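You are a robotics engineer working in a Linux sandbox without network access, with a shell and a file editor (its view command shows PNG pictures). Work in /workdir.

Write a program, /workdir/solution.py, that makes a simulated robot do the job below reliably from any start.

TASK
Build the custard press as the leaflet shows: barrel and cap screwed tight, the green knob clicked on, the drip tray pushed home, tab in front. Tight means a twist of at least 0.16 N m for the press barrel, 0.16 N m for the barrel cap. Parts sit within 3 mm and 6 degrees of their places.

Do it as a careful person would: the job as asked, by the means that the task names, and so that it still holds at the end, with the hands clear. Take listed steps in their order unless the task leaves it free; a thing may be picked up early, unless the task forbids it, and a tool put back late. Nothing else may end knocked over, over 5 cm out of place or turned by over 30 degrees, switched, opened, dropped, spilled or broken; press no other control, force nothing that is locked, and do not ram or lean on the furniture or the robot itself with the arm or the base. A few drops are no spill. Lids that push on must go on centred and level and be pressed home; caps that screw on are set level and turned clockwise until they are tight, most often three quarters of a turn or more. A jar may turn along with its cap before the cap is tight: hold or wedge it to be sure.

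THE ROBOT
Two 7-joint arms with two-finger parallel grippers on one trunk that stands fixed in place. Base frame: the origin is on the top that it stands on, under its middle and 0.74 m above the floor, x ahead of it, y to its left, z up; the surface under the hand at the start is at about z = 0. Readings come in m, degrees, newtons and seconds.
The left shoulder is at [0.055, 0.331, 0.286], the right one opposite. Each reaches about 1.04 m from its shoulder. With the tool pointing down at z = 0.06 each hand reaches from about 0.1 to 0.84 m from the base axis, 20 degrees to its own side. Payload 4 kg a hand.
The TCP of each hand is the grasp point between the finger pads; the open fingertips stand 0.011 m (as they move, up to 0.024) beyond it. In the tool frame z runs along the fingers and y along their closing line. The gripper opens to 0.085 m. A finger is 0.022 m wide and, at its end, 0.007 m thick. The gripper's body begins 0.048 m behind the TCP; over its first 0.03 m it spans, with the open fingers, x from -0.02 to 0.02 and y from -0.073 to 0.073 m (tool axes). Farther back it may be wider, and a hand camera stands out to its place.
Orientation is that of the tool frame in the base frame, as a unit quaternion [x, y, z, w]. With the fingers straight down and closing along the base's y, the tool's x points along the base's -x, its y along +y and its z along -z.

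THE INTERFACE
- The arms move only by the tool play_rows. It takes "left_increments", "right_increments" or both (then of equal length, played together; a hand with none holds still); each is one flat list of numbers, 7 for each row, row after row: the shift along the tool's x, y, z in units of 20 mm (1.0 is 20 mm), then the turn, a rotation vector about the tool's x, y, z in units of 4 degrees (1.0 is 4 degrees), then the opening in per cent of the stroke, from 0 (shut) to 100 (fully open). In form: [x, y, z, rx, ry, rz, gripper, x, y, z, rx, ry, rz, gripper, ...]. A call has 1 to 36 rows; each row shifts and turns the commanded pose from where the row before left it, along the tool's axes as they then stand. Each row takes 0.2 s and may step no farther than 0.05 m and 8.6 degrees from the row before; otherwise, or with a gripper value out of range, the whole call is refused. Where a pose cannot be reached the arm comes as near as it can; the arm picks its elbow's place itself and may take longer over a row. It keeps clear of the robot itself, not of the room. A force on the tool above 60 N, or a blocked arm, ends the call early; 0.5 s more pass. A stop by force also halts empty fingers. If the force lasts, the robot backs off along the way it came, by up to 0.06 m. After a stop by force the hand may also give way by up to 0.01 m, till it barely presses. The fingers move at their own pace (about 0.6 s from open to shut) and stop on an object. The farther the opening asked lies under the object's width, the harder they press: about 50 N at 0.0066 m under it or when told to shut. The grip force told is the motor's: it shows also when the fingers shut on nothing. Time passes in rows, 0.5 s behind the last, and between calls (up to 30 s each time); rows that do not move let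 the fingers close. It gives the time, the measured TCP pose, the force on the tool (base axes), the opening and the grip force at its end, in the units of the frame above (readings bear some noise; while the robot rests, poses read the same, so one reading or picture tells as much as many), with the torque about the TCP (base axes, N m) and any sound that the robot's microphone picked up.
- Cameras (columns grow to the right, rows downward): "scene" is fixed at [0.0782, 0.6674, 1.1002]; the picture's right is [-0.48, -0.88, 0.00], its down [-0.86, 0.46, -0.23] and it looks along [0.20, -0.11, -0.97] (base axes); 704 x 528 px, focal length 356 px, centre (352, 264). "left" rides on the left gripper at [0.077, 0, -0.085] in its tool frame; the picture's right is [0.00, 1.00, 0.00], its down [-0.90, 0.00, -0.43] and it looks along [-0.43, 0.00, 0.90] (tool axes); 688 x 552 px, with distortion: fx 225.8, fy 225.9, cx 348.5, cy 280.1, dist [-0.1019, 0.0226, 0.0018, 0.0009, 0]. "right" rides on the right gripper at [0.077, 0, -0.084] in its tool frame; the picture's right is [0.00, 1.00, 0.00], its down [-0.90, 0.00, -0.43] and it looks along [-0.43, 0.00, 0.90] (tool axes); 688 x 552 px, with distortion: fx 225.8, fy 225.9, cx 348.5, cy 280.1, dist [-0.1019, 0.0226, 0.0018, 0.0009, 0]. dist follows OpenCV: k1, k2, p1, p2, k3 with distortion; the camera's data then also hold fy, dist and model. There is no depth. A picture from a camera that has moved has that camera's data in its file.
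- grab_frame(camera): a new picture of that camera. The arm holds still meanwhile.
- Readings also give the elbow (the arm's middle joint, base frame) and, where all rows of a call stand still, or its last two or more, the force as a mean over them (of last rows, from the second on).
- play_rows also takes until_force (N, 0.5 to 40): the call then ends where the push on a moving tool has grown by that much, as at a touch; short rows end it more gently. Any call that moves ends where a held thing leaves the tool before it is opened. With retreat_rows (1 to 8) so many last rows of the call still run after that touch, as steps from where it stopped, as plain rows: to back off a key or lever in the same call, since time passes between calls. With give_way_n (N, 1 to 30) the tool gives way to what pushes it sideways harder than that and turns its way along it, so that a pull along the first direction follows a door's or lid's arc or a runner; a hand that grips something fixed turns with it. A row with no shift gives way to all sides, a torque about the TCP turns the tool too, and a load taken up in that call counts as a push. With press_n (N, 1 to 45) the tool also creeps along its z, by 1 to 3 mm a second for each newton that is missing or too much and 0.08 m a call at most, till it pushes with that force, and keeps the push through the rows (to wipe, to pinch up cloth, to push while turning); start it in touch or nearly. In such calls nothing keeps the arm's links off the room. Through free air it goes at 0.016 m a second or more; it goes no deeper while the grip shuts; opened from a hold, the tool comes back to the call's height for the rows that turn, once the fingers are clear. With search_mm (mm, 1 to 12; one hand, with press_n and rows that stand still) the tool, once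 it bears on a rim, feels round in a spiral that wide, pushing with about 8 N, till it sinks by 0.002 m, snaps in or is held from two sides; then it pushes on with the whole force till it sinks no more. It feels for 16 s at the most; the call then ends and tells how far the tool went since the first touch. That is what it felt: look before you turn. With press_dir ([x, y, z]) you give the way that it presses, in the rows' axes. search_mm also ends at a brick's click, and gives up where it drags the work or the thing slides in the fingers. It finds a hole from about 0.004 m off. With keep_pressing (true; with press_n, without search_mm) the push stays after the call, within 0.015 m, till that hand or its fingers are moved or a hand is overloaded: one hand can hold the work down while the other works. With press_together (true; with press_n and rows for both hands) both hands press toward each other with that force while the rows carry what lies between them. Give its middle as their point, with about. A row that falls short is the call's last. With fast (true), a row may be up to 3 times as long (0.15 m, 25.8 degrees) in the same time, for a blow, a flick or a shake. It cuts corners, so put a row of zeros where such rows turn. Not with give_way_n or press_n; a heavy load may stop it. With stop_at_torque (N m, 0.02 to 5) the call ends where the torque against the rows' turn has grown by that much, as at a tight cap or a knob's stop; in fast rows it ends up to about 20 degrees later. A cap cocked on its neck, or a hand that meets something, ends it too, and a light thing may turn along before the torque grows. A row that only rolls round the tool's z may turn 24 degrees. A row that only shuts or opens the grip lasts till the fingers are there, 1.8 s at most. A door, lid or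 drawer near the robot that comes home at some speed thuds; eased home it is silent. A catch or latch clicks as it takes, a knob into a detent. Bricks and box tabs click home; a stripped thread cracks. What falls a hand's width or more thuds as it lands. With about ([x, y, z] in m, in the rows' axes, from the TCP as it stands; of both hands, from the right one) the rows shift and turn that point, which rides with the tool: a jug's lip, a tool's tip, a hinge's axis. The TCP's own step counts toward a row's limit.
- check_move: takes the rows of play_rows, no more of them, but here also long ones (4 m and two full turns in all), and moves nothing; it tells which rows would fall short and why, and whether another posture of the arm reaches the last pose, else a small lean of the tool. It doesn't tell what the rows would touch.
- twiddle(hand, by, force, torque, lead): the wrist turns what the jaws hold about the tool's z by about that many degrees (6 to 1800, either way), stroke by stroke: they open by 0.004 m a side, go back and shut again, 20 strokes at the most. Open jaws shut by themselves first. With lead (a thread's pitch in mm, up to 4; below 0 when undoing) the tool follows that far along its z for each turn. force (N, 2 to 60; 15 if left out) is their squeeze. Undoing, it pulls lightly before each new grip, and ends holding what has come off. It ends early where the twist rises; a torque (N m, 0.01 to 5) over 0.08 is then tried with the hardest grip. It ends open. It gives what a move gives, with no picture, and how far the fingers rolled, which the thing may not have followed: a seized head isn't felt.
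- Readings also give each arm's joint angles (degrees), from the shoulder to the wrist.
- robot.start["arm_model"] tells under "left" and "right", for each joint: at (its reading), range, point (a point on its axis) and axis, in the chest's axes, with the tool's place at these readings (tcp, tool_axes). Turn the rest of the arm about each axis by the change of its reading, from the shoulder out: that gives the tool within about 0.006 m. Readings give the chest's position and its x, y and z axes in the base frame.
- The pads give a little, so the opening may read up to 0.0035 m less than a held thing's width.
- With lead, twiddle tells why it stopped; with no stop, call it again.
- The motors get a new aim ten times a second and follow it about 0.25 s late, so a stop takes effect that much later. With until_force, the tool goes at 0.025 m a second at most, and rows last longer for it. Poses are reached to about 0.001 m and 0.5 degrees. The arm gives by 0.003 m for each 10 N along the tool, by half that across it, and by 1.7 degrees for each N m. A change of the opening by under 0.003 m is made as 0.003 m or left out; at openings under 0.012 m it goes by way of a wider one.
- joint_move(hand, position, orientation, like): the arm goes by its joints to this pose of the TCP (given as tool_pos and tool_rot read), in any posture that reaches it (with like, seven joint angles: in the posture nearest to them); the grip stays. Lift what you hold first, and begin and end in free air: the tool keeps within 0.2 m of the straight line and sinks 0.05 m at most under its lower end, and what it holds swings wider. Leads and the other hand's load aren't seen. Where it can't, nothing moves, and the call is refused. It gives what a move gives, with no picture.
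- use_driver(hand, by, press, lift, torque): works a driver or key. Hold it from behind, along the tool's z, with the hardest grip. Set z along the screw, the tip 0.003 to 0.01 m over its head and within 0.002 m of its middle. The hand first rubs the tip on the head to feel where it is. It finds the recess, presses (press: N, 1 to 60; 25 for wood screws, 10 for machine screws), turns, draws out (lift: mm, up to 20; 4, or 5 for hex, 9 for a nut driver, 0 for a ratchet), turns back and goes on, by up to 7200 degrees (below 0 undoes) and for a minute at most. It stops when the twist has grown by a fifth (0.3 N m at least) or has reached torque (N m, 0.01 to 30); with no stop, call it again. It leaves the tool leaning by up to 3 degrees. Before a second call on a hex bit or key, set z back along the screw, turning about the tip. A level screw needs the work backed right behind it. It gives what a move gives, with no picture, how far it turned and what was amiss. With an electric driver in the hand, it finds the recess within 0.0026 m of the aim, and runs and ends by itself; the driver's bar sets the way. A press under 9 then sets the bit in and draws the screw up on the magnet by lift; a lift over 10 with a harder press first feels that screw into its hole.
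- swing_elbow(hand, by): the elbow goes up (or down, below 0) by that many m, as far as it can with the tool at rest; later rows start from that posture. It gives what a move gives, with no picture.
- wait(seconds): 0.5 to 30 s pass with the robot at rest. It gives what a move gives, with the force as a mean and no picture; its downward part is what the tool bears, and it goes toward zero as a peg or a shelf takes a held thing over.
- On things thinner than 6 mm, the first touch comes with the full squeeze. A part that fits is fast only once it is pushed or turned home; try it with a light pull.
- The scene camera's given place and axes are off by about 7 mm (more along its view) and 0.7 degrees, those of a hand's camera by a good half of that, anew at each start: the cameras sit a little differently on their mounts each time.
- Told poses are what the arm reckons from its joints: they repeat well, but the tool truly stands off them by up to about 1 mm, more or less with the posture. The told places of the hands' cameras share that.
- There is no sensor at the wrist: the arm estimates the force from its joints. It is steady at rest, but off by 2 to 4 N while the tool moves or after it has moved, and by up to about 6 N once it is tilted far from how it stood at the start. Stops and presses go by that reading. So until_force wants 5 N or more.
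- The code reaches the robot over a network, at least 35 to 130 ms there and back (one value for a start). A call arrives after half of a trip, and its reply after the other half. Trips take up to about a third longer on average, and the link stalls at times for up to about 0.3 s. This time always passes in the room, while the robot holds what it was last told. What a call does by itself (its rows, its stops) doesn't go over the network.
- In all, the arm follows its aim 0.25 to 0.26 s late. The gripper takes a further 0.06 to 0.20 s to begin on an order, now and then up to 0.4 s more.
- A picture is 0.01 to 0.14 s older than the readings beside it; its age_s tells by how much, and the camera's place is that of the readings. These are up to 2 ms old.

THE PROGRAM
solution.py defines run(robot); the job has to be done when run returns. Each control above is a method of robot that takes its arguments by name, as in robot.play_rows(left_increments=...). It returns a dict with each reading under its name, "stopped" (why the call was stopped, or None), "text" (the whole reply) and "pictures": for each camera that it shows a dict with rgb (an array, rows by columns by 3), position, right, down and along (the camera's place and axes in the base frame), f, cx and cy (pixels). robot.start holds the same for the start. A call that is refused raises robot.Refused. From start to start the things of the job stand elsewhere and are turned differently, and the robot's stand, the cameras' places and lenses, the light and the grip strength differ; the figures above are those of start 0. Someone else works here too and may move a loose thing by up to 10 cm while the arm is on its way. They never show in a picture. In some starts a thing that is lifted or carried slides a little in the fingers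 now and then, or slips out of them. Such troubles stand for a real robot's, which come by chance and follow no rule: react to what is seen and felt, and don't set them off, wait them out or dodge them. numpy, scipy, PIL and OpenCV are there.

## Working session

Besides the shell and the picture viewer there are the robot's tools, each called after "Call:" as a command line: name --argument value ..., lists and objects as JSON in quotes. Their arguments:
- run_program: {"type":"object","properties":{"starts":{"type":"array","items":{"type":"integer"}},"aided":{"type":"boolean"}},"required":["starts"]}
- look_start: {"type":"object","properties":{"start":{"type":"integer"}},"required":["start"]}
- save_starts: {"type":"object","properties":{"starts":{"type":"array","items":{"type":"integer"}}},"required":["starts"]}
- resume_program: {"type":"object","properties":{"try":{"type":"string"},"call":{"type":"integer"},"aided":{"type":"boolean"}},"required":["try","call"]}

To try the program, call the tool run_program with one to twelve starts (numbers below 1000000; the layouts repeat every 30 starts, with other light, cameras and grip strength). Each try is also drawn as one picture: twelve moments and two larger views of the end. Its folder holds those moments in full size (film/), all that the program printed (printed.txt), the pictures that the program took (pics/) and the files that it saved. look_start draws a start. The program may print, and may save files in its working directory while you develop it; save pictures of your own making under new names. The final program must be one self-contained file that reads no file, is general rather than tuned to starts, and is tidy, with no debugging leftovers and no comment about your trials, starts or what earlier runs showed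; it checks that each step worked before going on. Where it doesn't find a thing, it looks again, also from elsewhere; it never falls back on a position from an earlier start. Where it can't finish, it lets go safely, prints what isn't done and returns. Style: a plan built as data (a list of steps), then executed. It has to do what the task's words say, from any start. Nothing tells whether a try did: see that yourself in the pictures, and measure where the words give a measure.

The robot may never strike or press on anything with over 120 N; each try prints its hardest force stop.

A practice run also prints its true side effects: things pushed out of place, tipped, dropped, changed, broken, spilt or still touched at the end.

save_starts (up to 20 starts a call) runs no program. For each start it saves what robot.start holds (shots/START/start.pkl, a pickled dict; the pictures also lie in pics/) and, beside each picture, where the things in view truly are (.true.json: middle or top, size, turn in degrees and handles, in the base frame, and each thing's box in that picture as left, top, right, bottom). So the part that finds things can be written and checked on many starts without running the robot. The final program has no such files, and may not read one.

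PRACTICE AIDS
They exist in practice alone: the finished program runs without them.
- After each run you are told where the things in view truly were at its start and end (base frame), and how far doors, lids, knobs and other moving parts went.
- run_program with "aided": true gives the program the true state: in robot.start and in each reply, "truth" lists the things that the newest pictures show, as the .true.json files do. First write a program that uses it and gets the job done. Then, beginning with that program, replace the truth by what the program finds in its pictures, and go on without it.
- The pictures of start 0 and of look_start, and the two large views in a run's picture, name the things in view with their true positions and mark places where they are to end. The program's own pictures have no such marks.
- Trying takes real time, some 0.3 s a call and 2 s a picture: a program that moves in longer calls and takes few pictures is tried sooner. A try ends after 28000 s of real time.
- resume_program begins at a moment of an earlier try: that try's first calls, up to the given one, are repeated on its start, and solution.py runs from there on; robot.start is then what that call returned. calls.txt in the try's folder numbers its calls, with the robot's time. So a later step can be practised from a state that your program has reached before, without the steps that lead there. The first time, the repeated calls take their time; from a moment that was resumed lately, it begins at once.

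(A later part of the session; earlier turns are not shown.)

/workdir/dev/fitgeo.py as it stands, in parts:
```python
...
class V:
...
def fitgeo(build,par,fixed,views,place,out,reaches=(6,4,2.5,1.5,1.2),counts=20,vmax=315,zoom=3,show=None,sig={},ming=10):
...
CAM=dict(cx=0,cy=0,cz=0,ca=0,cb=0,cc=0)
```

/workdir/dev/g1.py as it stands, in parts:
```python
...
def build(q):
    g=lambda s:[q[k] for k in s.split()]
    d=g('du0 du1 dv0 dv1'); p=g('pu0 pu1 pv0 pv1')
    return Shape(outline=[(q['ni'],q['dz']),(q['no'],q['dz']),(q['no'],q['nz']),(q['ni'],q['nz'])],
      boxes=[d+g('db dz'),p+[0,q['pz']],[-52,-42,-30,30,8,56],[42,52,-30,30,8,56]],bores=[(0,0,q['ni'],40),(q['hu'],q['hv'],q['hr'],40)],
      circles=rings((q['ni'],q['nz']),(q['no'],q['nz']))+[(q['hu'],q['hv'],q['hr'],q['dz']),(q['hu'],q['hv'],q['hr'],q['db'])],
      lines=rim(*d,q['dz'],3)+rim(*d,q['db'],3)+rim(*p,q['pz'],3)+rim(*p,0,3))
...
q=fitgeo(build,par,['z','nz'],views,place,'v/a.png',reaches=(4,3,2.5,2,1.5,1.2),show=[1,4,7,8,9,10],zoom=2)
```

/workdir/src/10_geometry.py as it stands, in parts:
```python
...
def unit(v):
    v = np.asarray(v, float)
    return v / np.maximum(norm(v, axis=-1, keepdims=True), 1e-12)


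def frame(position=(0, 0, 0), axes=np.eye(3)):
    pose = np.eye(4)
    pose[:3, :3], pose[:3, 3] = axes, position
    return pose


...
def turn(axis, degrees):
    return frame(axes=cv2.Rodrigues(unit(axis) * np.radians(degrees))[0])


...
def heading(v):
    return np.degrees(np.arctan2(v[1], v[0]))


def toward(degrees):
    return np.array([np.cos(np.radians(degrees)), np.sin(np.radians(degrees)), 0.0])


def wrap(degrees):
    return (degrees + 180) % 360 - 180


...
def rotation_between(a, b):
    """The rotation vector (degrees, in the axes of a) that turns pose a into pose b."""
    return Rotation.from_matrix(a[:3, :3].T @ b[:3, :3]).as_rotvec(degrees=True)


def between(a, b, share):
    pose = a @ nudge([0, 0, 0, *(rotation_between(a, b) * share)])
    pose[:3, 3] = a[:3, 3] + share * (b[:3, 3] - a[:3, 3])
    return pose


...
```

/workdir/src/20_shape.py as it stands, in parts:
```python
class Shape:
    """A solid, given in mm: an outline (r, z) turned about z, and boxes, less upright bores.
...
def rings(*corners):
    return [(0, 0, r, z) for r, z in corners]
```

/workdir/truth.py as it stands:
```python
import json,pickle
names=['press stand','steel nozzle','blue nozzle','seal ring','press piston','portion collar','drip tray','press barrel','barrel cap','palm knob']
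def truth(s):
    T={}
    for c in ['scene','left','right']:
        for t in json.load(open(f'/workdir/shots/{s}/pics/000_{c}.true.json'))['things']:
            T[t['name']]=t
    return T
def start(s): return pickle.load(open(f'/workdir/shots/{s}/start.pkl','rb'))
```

View /workdir/v/a.png

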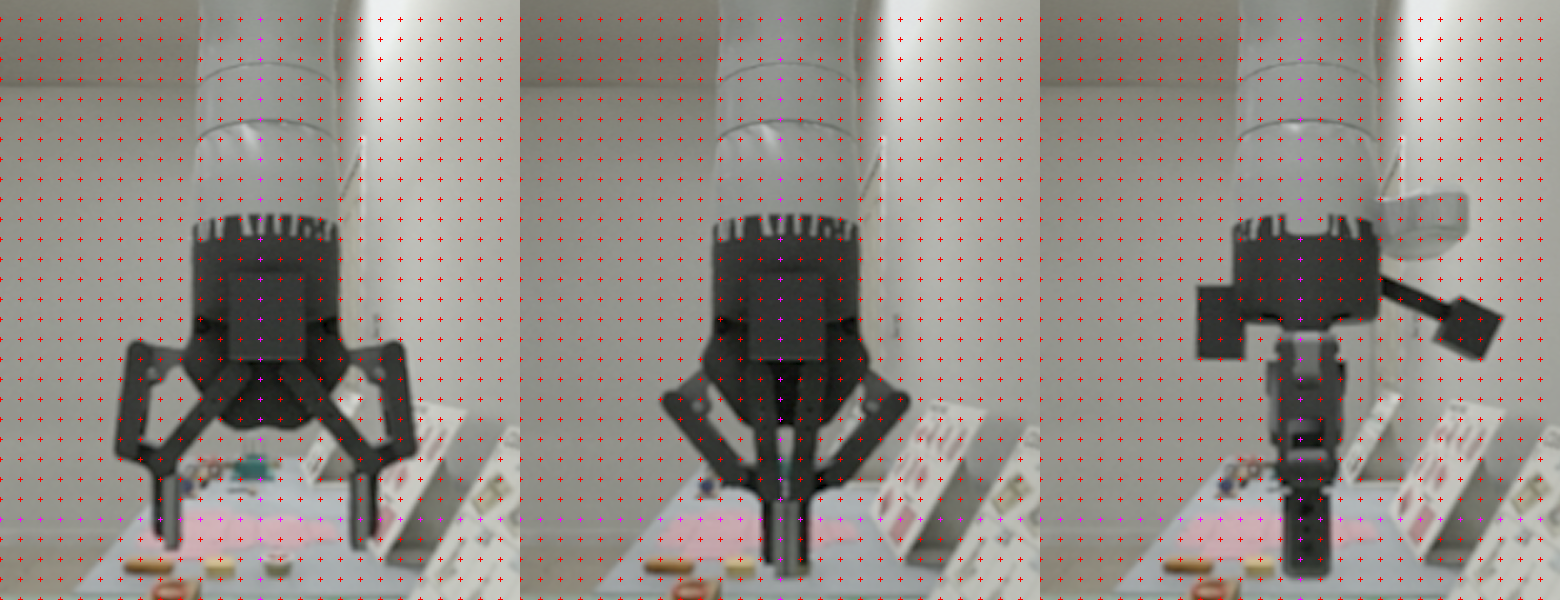

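View /workdir/v/b.png

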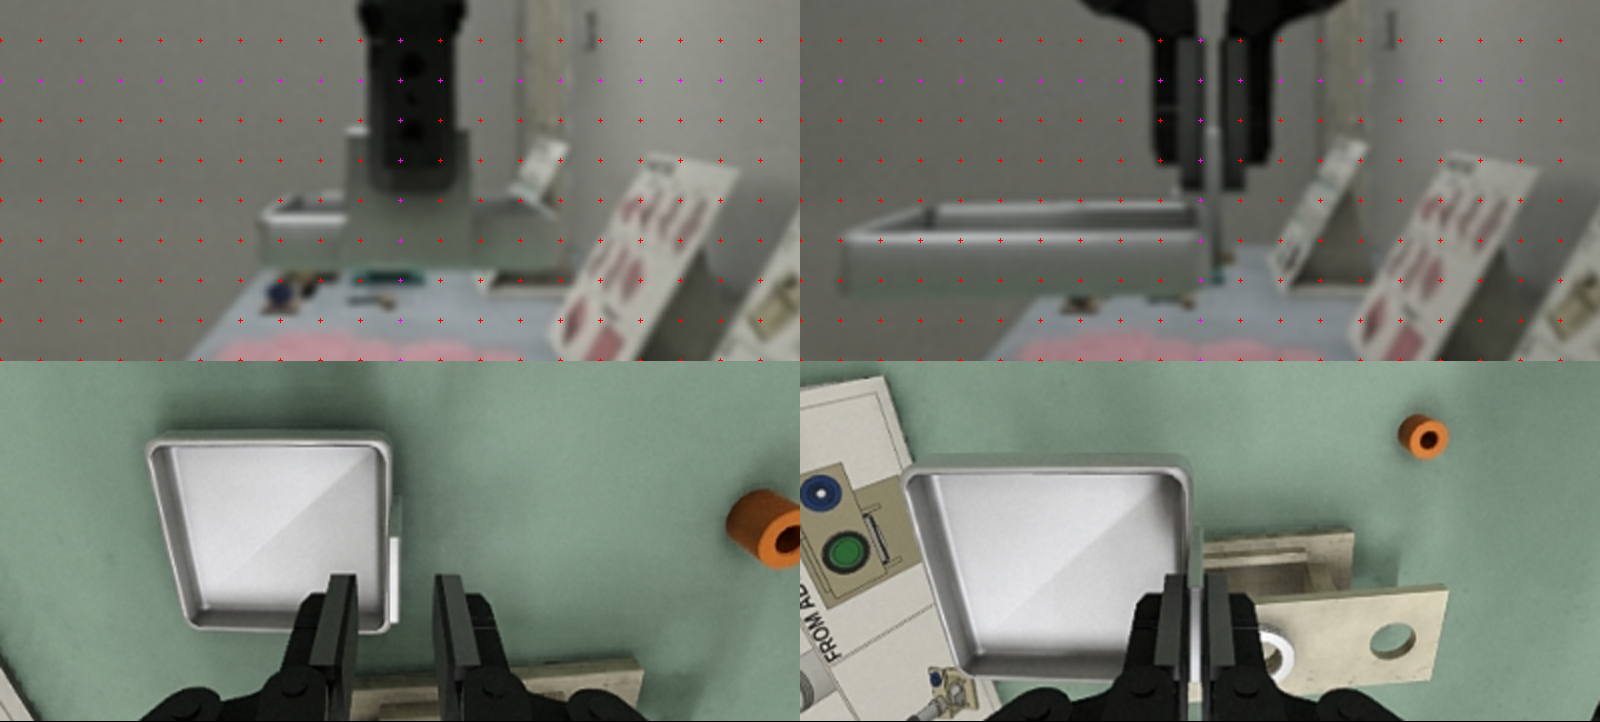

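```bash
cd /workdir; cat > dev/g3.py <<'E'
exec(open('/workdir/dev/g1.py').read().split('q=fitgeo')[0])
q4=pickle.load(open('dev/q4.pkl','rb')); q4.update(cz=7.69,cy=-3.89,ca=-.54)
# rails and stop
def b2(q):
    s=build(q); 
    L=rim(q['r0'],q['r1'],q['rv'],-35,q['rz'],0.7)[:1]+rim(q['r0'],q['r1'],q['rv'],-35,q['rz'],0.7)[2:]+rim(-q['r1'],-q['r0'],q['rv'],-35,q['rz'],0.7)[:1]+rim(-q['r1'],-q['r0'],q['rv'],-35,q['rz'],0.7)[2:]
    L+=rim(-q['su'],q['su'],q['s0'],q['s1'],q['sz'],1)
    s.lines=np.array(L)*MM; s.circles=s.circles[:0]; return s
r=dict(q4,r0=41,r1=45.5,rv=-60,rz=16,su=35,s0=41,s1=45,sz=18)
fitgeo(b2,r,list(q4),views,place,'v/a.png',reaches=(3,2,1.5),show=[0,2,7,8,9,13],zoom=3,counts=8,ming=6)
S=pickle.load(open('runs/007_start12/shots.pkl','rb')); 
r=dict(q4,x=231+27,y=592-25,yaw=180,**CAM)
q12=fitgeo(build,r,[k for k in r if k not in ('x','y','yaw',*CAM)],[V(s) for s in S if s['tag']=='stand'],place,'v/c.png',reaches=(8,6,4,2.5,1.5),zoom=2,sig=dict(cx=20,cy=20,cz=20,x=20,y=20))
pickle.dump(q12,open('dev/q12.pkl','wb')); cam={k:q12[k] for k in CAM}
def tray(q):
    w,l,h,t=q['w'],q['l'],q['h'],q['t']; tw=q['tw']; y0=-l-q['tt']
    return Shape(boxes=[[-w,w,-l,l,0,2],[-w,-w+t,-l,l,0,h],[w-t,w,-l,l,0,h],[-w,w,-l,-l+t,0,h],[-w,w,l-t,l,0,h],[-tw,tw,y0,-l,0,q['th']]],
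     lines=rim(-w,w,-l,l,h,7)+rim(-w+t,w-t,-l+t,l-t,h,5)+rim(-w,w,-l,l,0,7)+rim(-tw,tw,y0,-l,q['th'],.5)+[((x,y0,15),(x,y0,35)) for x in(-tw,tw)])
r=dict(x=326+1.5,y=444,z=0,yaw=-95,w=39,l=41,h=14,t=3,tw=16,tt=3,th=36,**cam)
fitgeo(tray,r,['z','th',*CAM],[V(s) for s in S if s['tag'] in('tray','tray near')],place,'v/b.png',reaches=(3,2,1.5),zoom=4,counts=10,ming=6,vmax=305)
def holder(q):
    return Shape(outline=[(q['ri'],43),(q['ro'],43),(q['ro'],49),(q['ri'],49)],boxes=[[-q['l'],q['l'],-q['w'],q['w'],0,q['h']]],lines=rim(-q['l'],q['l'],-q['w'],q['w'],q['h'],2),circles=rings((q['ri'],49),(q['ro'],49),(q['pr'],46))+[(s*q['hu'],0,q['hr'],q['h']) for s in(1,-1)])
r=dict(x=213,y=855,z=0,yaw=90,l=100,w=30,h=35,ri=16,ro=23.5,pr=14,hu=65,hr=15,**cam)
fitgeo(holder,r,['z',*CAM],[V(s) for s in S if s['tag'] in('ring',)],place,'v/c.png',reaches=(6,4,3,2,1.5),zoom=2)
E
python3 dev/g3.py | grep -v med
```

```text
{'x': 375.14, 'y': 468.43, 'z': 0.0, 'yaw': 87.93, 'du0': -54.0, 'du1': 116.0, 'dv0': -35.94, 'dv1': 35.9, 'dz': 66.1, 'db': 58.53, 'pu0': -62.0, 'pu1': 74.93, 'pv0': -100.0, 'pv1': 50.0, 'pz': 10.77, 'ni': 15.53, 'no': 22.85, 'nz': 74.0, 'hu': 86.1, 'hv': 0.0, 'hr': 14.62, 'cx': 0.22, 'cy': -3.89, 'cz': 7.69, 'ca': -0.54, 'cb': -0.04, 'cc': 0.38, 'fs': -0.19, 'r0': 40.59, 'r1': 45.51, 'rv': -61.16, 'rz': 17.08, 'su': 39.19, 's0': 41.05, 's1': 45.66, 'sz': 3.74}
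{'x': 259.28, 'y': 568.43, 'z': 0.0, 'yaw': 181.97, 'du0': -54.0, 'du1': 116.0, 'dv0': -35.94, 'dv1': 35.9, 'dz': 66.1, 'db': 58.53, 'pu0': -62.0, 'pu1': 74.93, 'pv0': -100.0, 'pv1': 50.0, 'pz': 10.77, 'ni': 15.53, 'no': 22.85, 'nz': 74.0, 'hu': 86.1, 'hv': 0.0, 'hr': 14.62, 'cx': -0.62, 'cy': -0.41, 'cz': 4.04, 'ca': -0.22, 'cb': 1.27, 'cc': -1.85, 'fs': -0.19}
{'x': 326.35, 'y': 444.69, 'z': 0.0, 'yaw': -93.42, 'w': 36.94, 'l': 39.96, 'h': 14.0, 't': 3.0, 'tw': 15.54, 'tt': 2.59, 'th': 36.0, 'cx': -0.62, 'cy': -0.41, 'cz': 4.04, 'ca': -0.22, 'cb': 1.27, 'cc': -1.85}
{'x': 212.61, 'y': 855.27, 'z': 0.0, 'yaw': 91.91, 'l': 99.79, 'w': 29.8, 'h': 36.25, 'ri': 13.58, 'ro': 23.29, 'pr': 14.0, 'hu': 67.85, 'hr': 15.89, 'cx': -0.62, 'cy': -0.41, 'cz': 4.04, 'ca': -0.22, 'cb': 1.27, 'cc': -1.85}
```

```bash
cd /workdir; python3 -c "
import cv2,numpy as np
ims=[cv2.imread(f'v/{k}.png') for k in 'abc']
ims=[cv2.resize(i,None,fx=1500/i.shape[1],fy=1500/i.shape[1],interpolation=cv2.INTER_AREA) for i in ims[:2]]
cv2.imwrite('v/d.png',np.vstack([i[:,:1499] for i in ims]))"
```

```text
(no output)
```

View /workdir/v/d.png

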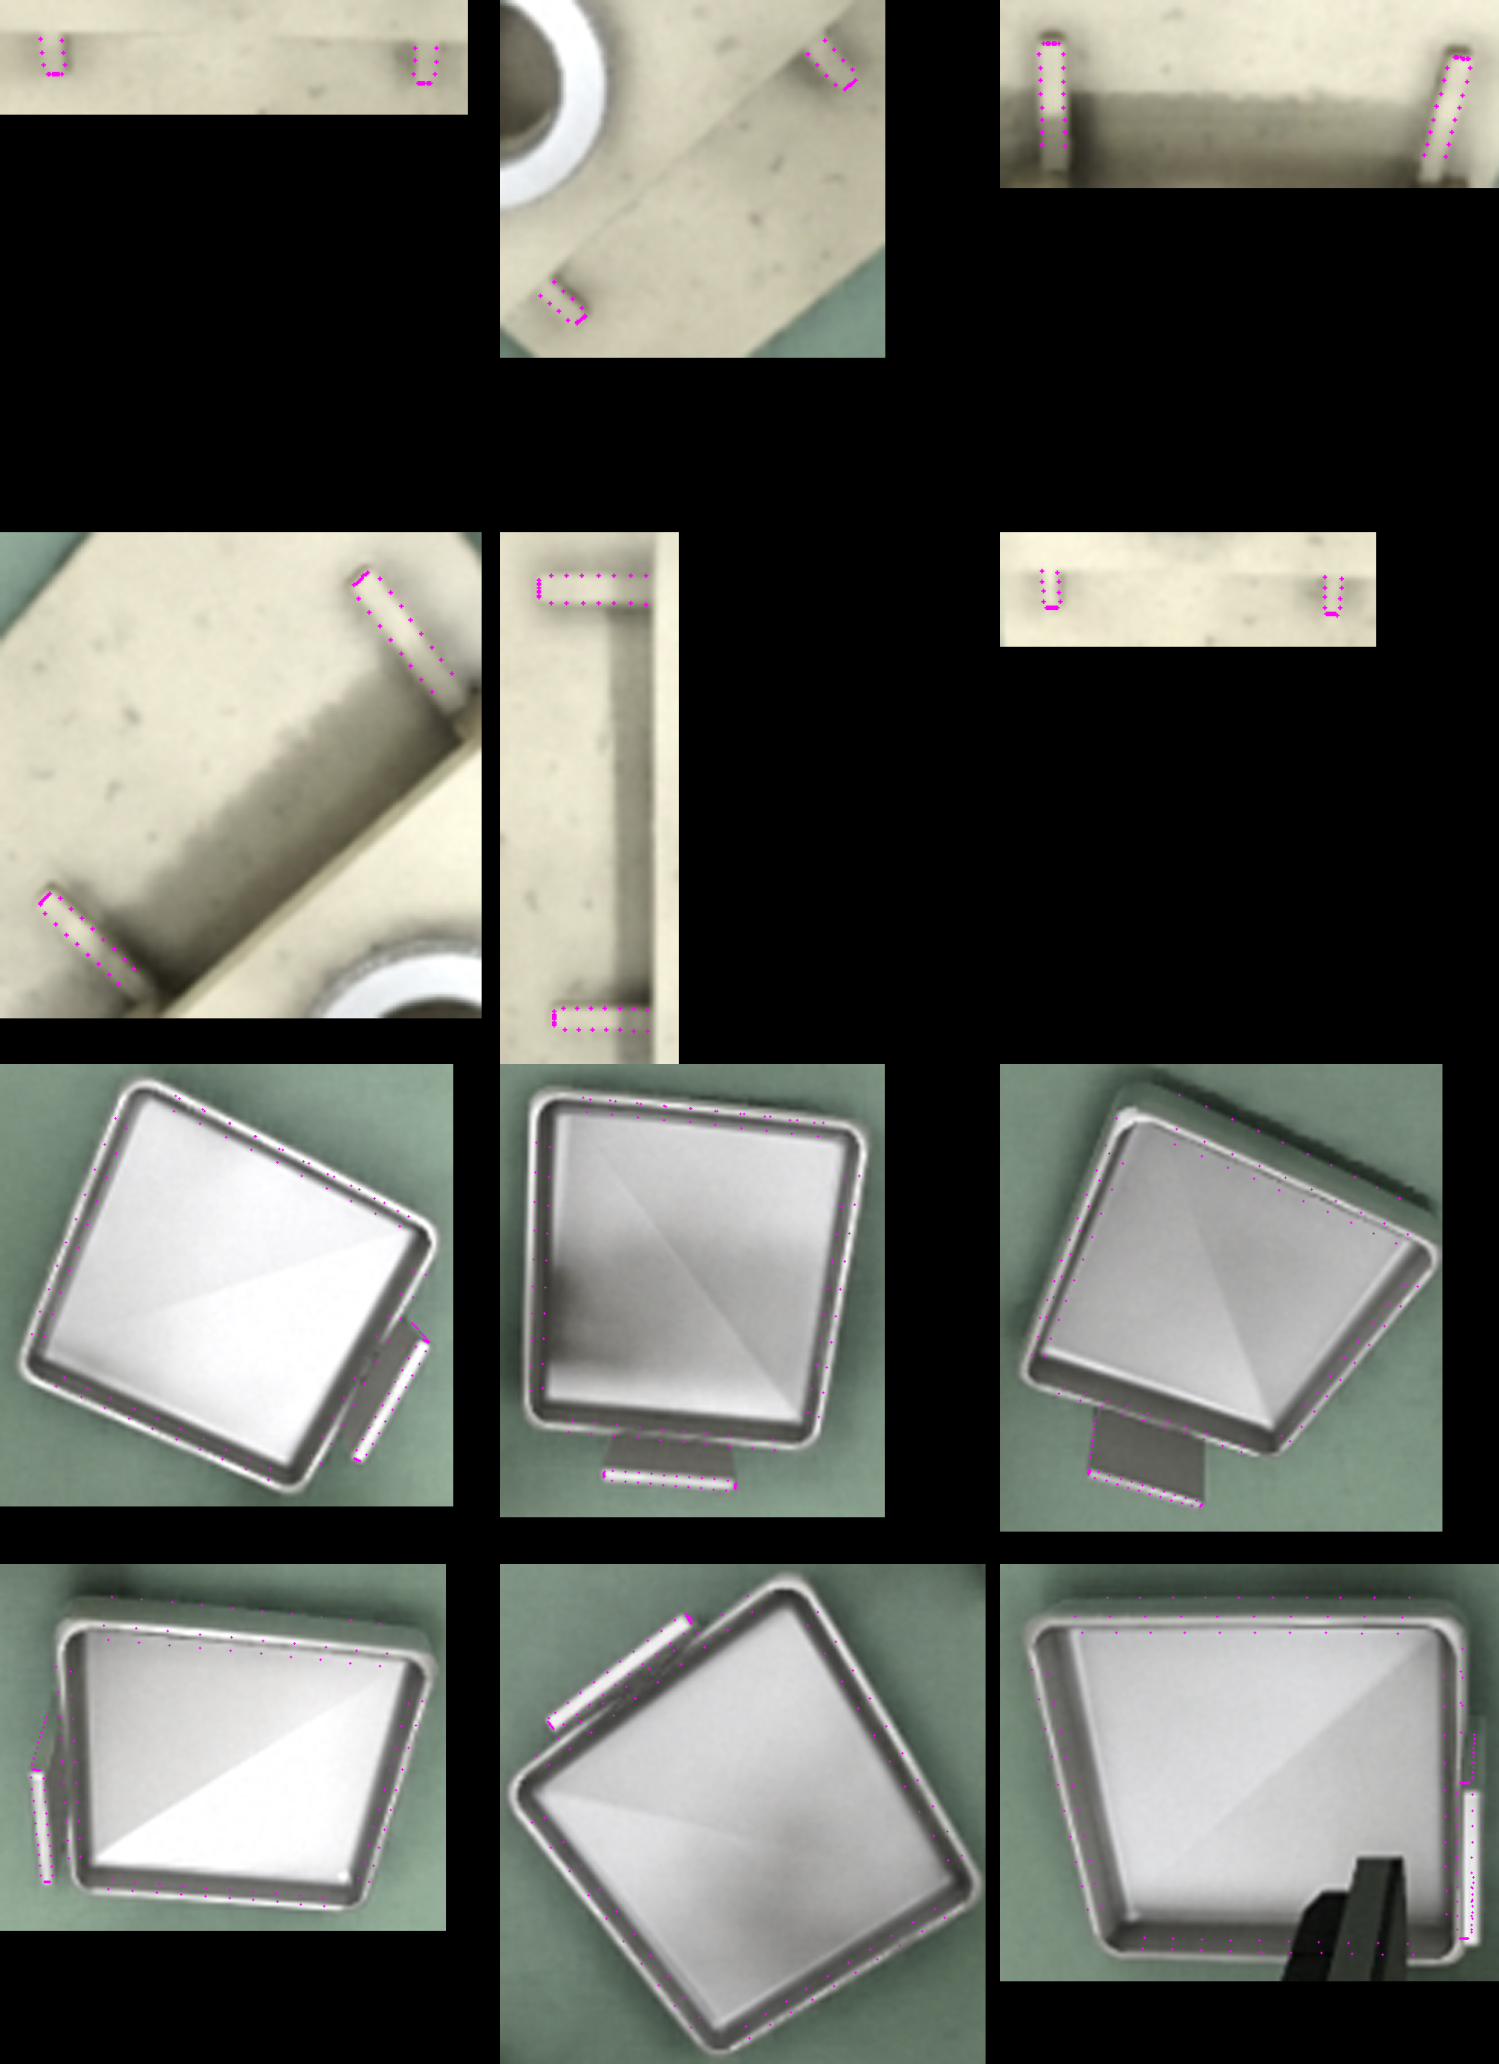

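```bash
cd /workdir
cat > src/50_arm.py <<'E'


# ----------------------------------------------------------------------------
# The arms
# ----------------------------------------------------------------------------

STROKE = 0.085


def fingertip(width):
    """How far the fingertips stand beyond the TCP at this opening."""
    return np.sqrt(0.057 ** 2 - (width / 2 - 0.005) ** 2) - 0.0325


class Arm:
    """One arm with its gripper: what it can reach, and how it is moved."""

    def __init__(self, link, name):
        self.link, self.name = link, name
        model = link.readings["arm_model"][name]
        joints = np.array(model["point"]) + link.readings["chest position"]
        self.shoulder = np.r_[joints[0, :2], joints[1, 2]]
        self.upper, self.fore = norm(joints[3] - joints[1]), norm(joints[5] - joints[3])
        self.hand = norm(np.array(model["tcp"]) - model["point"][5])
        self.aim = self.pose
        self.opening = self.width

    def reading(self, what):
        return np.array(self.link.readings[f"{self.name}_{what}"], float)

    @property
    def pose(self):
        return frame(self.reading("tool_pos"), Rotation.from_quat(self.reading("tool_rot")).as_matrix())

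    @property
    def width(self):
        return float(self.reading("gripper_width"))

    def bones(self, poses):
        """Elbow and wrist for tool poses, with the elbow straight above the arm's line."""
        wrist = poses[..., :3, 3] - self.hand * poses[..., :3, 2]
        span = np.clip(norm(wrist - self.shoulder, axis=-1, keepdims=True), 0.15, self.upper + self.fore)
        out = unit(wrist - self.shoulder)
        along = (self.upper ** 2 - self.fore ** 2 + span ** 2) / (2 * span)
        rise = np.sqrt(np.maximum(self.upper ** 2 - along ** 2, 0))
        return self.shoulder + along * out + rise * unit(Z - out * out[..., 2:]), wrist

    def strain(self, poses):
        """For tool poses: near 0 in an easy posture, above 1 beyond the joints' ranges."""
        elbow, wrist = self.bones(poses)
        span = norm(wrist - self.shoulder, axis=-1)
        forearm, tool = unit(wrist - elbow), poses[..., :3, 2]
        hinge, side = unit(np.cross(tool, forearm)), unit(np.cross(wrist - self.shoulder, Z))
        bend, swivel, roll = (np.degrees(np.arccos(np.clip((a * b).sum(-1), -1, 1)))
                              for a, b in ((forearm, tool), (hinge, side), (hinge, poses[..., :3, 1])))
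        return np.max([(0.29 - span) / 0.036, (span - 0.66) / 0.058, (bend - 95) / 17, (30 - bend) / 15,
                       (swivel - 50) / 60, (roll - 100) / 55, 0 * span], axis=0)

    def polar(self, pose):
        """A tool pose as the wrist's bearing, radius and height and the tool's yaw and leans."""
        wrist = self.bones(pose)[1] - self.shoulder
        yaw, roll, pitch = Rotation.from_matrix((pose @ turn(X, 180))[:3, :3]).as_euler("ZXY", True)
        bearing = heading(wrist)
        return np.array([bearing, norm(wrist[:2]), pose[2, 3], wrap(yaw - bearing), roll, pitch])

    def unpolar(self, values):
        bearing, radius, height, yaw, roll, pitch = values
        pose = turn(Z, yaw + bearing) @ turn(X, roll) @ turn(Y, pitch) @ turn(X, 180)
        pose[:3, 3] = self.shoulder + radius * toward(bearing) + self.hand * pose[:3, 2]
        pose[2, 3] = height
        return pose

    def swing(self, start, goal, count=12):
        """Poses from start to goal that go round the arm's base and never wind up the wrist."""
        return [self.unpolar(v) for v in np.linspace(self.polar(start), self.polar(goal), count)]

    def rows(self, path, step, spin):
        """The rows that take the commanded pose along the path, easing in and out."""
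        path = [self.aim, *path]
        lengths = [max(norm(b[:3, 3] - a[:3, 3]) / step, norm(rotation_between(a, b)) / spin, 1e-6)
                   for a, b in zip(path, path[1:])]
        marks = np.r_[0, np.cumsum(lengths)]
        count = np.arange(np.ceil(marks[-1]) + 2 * (marks[-1] > 1.5 and step > 0.005))
        pace = np.minimum(1, np.minimum(count + 1, count[::-1] + 1) / 3) if step > 0.005 else count * 0 + 1
        rows, last = [], self.aim
        for mark in np.cumsum(pace) / pace.sum() * marks[-1]:
            i = min(np.searchsorted(marks, mark), len(lengths))
            pose = between(path[i - 1], path[i], (mark - marks[i - 1]) / lengths[i - 1])
            rows.append([*(inv(last) @ pose)[:3, 3] / 0.02, *rotation_between(last, pose) / 4, self.percent])
            last = pose
        return rows

    @property
    def percent(self):
        return float(np.clip(100 * self.opening / STROKE, 0, 100))

    def play(self, rows, **options):
        """Play rows; tells whether they ran to their end."""
        for first in range(0, len(rows), 36):
            flat = [float(v) for row in rows[first:first + 36] for v in row]
            if self.link.call("play_rows", **{f"{self.name}_increments": flat}, **options)["stopped"]:
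                return False
        return True

    def follow(self, path, step=0.035, spin=7.5, **options):
        """Move through the poses; tells whether the tool got to the last one."""
        done = self.play(self.rows(path, step, spin), **options)
        pose, goal = self.pose, path[-1]
        there = norm(pose[:3, 3] - goal[:3, 3]) < 0.005 and norm(rotation_between(pose, goal)) < 2
        self.aim = goal if done and there else pose
        return done and there

    def set_opening(self, width):
        self.opening = width
        self.play([[0] * 6 + [self.percent]])


class Link:
    """The robot, with its newest readings."""

    def __init__(self, robot):
        self.robot, self.readings = robot, dict(robot.start)

    def call(self, control, **arguments):
        reply = getattr(self.robot, control)(**arguments)
        self.readings.update(reply)
        return reply
E
cat > dev/e5.py <<'E'
import pickle,time
def run(robot):
    t0=time.time()
    link=Link(robot); L,R=Arm(link,'left'),Arm(link,'right'); shots=[]; log=open('log.txt','w')
    def snap(a,tag):
        r=link.call('grab_frame',camera=a.name); pic=dict(r['pictures'][a.name])
        shots.append(dict(cam=a.name,tag=tag,pic=pic,state={k:v for k,v in link.readings.items() if k not in('pictures','text')}))
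    def go(a,g):
        up=a.aim.copy(); up[2,3]=max(up[2,3],0.3)
        ok=a.follow([up]+a.swing(up,g)); print(a.name,ok,(a.pose-g)[:3,3].round(4),rotation_between(g,a.pose).round(2),a.reading('joint angles'),a.strain(g),link.readings['stopped'],file=log)
    go(R,R.unpolar([45,0.2,0.5,0,0,0]))
    for az in (95,55,15,-25,-60):
        go(L,L.unpolar([az,0.22,0.31,0,0,-12])); snap(L,'survey')
    pickle.dump(shots,open('shots.pkl','wb')); print(round(time.time()-t0))
E
cat src/10* src/20* src/50* dev/e5.py > solution.py
```

```text
(no output)
```

Call:
run_program --starts '[2,14]'

```text
start 2: the program ran to its end; ended at 19 s after 11 calls; force stops 0; side effects: none; picture: runs/008_start2/film.png
truly, at the start (base frame, m): press stand middle [0.329, 0.243, 0.037], turned 141.0 degrees; steel nozzle middle [0.572, 0.225, 0.018], turned -56.0 degrees; blue nozzle middle [0.376, 0.584, 0.018], turned -59.0 degrees; seal ring middle [0.469, 0.413, 0.046], turned 45.0 degrees; press piston middle [0.103, 0.029, 0.062], turned -112.0 degrees; portion collar middle [0.385, 0.098, 0.01], turned -135.0 degrees; drip tray middle [0.179, 0.148, 0.018], turned -31.0 degrees; press barrel middle [0.27, 0.078, 0.048], turned 46.0 degrees; barrel cap middle [0.49, 0.287, 0.009], turned 31.0 degrees; palm knob middle [0.608, 0.365, 0.016], turned 72.0 degrees; custard press leaflet middle [0.484, -0.068, 0.133], turned -130.0 degrees; nozzle holder middle [0.469, 0.413, 0.023], turned -135.0 degrees; fried spring roll middle [0.59, 0.668, 0.012], turned -51.0 degrees; small cracker sandwich middle [0.672, 0.587, 0.011], turned -130.0 degrees; custard pot middle [0.739, 0.52, 0.015], turned -135.0 degrees; pink snack box right inner wall middle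 [0.708, 0.706, 0.001], turned to 0.0 degrees (shut 90.0, open 0.0)
truly, at the end (base frame, m): press stand middle [0.329, 0.243, 0.037], turned 141.0 degrees; steel nozzle middle [0.572, 0.225, 0.018], turned -56.0 degrees; blue nozzle middle [0.376, 0.584, 0.018], turned -59.0 degrees; seal ring middle [0.469, 0.413, 0.046], turned 45.0 degrees; press piston middle [0.103, 0.029, 0.062], turned -112.0 degrees; portion collar middle [0.385, 0.098, 0.01], turned -135.0 degrees; drip tray middle [0.179, 0.148, 0.018], turned -31.0 degrees; press barrel middle [0.27, 0.078, 0.048], turned 46.0 degrees; barrel cap middle [0.49, 0.287, 0.009], turned 31.0 degrees; palm knob middle [0.608, 0.365, 0.016], turned 72.0 degrees; custard press leaflet middle [0.484, -0.068, 0.133], turned -130.0 degrees; short sleeve middle [-0.016, -0.093, 0.015], turned 45.0 degrees; lifting knob middle [0.0, -0.17, 0.018], turned 45.0 degrees; long sleeve middle [-0.06, -0.138, 0.03], turned 45.0 degrees
truly, parts that move: pink snack box right inner wall turns from 90 (shut) to 0 (open) degrees: 0 at the start, 0 to 0 on the way, 0 at the end
19

start 14: the program ran to its end; ended at 18 s after 11 calls; force stops 0; side effects: none; picture: runs/008_start14/film.png
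truly, at the start (base frame, m): press stand middle [0.235, 0.463, 0.037], turned 175.0 degrees; steel nozzle middle [0.119, 0.789, 0.016], turned -79.0 degrees; blue nozzle middle [0.358, 0.633, 0.018], turned 94.0 degrees; seal ring middle [0.171, 0.667, 0.046], turned 101.0 degrees; press piston middle [0.162, 0.316, 0.062], turned 84.0 degrees; portion collar middle [0.356, 0.348, 0.01], turned -84.0 degrees; drip tray middle [0.257, 0.314, 0.018], turned -111.0 degrees; press barrel middle [0.103, 0.209, 0.028], turned 95.0 degrees; barrel cap middle [0.271, 0.632, 0.009], turned 89.0 degrees; palm knob middle [0.325, 0.743, 0.016], turned 86.0 degrees; nozzle holder middle [0.171, 0.667, 0.023], turned -78.0 degrees; small cracker sandwich middle [0.21, 0.94, 0.011], turned -85.0 degrees; lifting knob middle [0.27, -0.07, 0.018], turned 90.0 degrees; custard pot middle [0.305, 0.94, 0.015], turned -90.0 degrees; fried spring roll middle [0.095, 0.94, 0.012], turned -6.0 degrees; short sleeve middle [0.205, -0.027, 0.015], turned 90.0 degrees
truly, at the end (base frame, m): press stand middle [0.235, 0.463, 0.037], turned 175.0 degrees; steel nozzle middle [0.119, 0.789, 0.016], turned -79.0 degrees; blue nozzle middle [0.358, 0.633, 0.018], turned 94.0 degrees; seal ring middle [0.171, 0.667, 0.046], turned 101.0 degrees; press piston middle [0.162, 0.316, 0.062], turned 84.0 degrees; portion collar middle [0.356, 0.348, 0.01], turned -84.0 degrees; drip tray middle [0.257, 0.314, 0.018], turned -111.0 degrees; press barrel middle [0.103, 0.209, 0.028], turned 95.0 degrees; barrel cap middle [0.271, 0.632, 0.009], turned 89.0 degrees; palm knob middle [0.325, 0.743, 0.016], turned 86.0 degrees; short sleeve middle [0.205, -0.027, 0.015], turned 90.0 degrees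; long sleeve middle [0.205, -0.09, 0.03], turned 90.0 degrees; lifting knob middle [0.27, -0.07, 0.018], turned 90.0 degrees; brown egg middle [0.196, -0.166, 0.036], turned 90.0 degrees; brown egg middle [0.264, -0.166, 0.036], turned 90.0 degrees; egg holder middle [0.23, -0.2, 0.011], turned -90.0 degrees
truly, parts that move: pink snack box right inner wall turns from 90 (shut) to 0 (open) degrees: 0 at the start, 0 to 0 on the way, 0 at the end; pink snack box right wall top turns from 90 (shut) to 0 (open) degrees: 0 at the start, 0 to 0 on the way, 0 at the end
17
```

```bash
cd /workdir && ls && ls src dev runs && cat runs/008_start2/log.txt
```

```text
dev
pics
runs
shots
solution.py
src
start0
truth.py
v
dev:
base.py
e1.py
e2.py
e3.py
e4.py
e5.py
fitgeo.py
g1.py
g2.py
g3.py
mont.py
q12.pkl
q4.pkl
rect.py

runs:
003_start3
004_start25
005_start3
006_start4
007_start12
008_start14
008_start2

src:
10_geometry.py
20_shape.py
50_arm.py
right True [0.0002 0.0003 0.0008] [0.11 0.04 0.33] [ 50.3 -12.9   3.7  81.6   0.8 111.2  -1.6] 0.9494537250015644 None
left True [0.0005 0.0003 0.0004] [-0.11  0.1  -0.15] [-27.3 -22.1  46.4 118.3  22.1  67.1 -28.8] 0.0 None
left True [ 0.0004 -0.0003  0.0001] [ 0.48  0.02 -0.04] [ -7.6 -15.9  35.  118.   13.4  64.  -17.4] 0.0 None
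left True [-0.0003 -0.0002  0.0001] [0.11 0.07 0.33] [  9.2 -12.8  18.8 117.7   6.   62.5  -7.4] 0.0 None
left True [-0.0006  0.0006 -0.0003] [ 0.02 -0.14  0.2 ] [ 27.8 -11.4   2.5 117.3   0.7  62.2  -0.4] 0.0 None
left True [-0.0004  0.0008  0.    ] [-0.01  0.19  0.25] [ 42.1 -11.7 -13.6 117.   -4.1  62.2   6.1] 0.0 None
```

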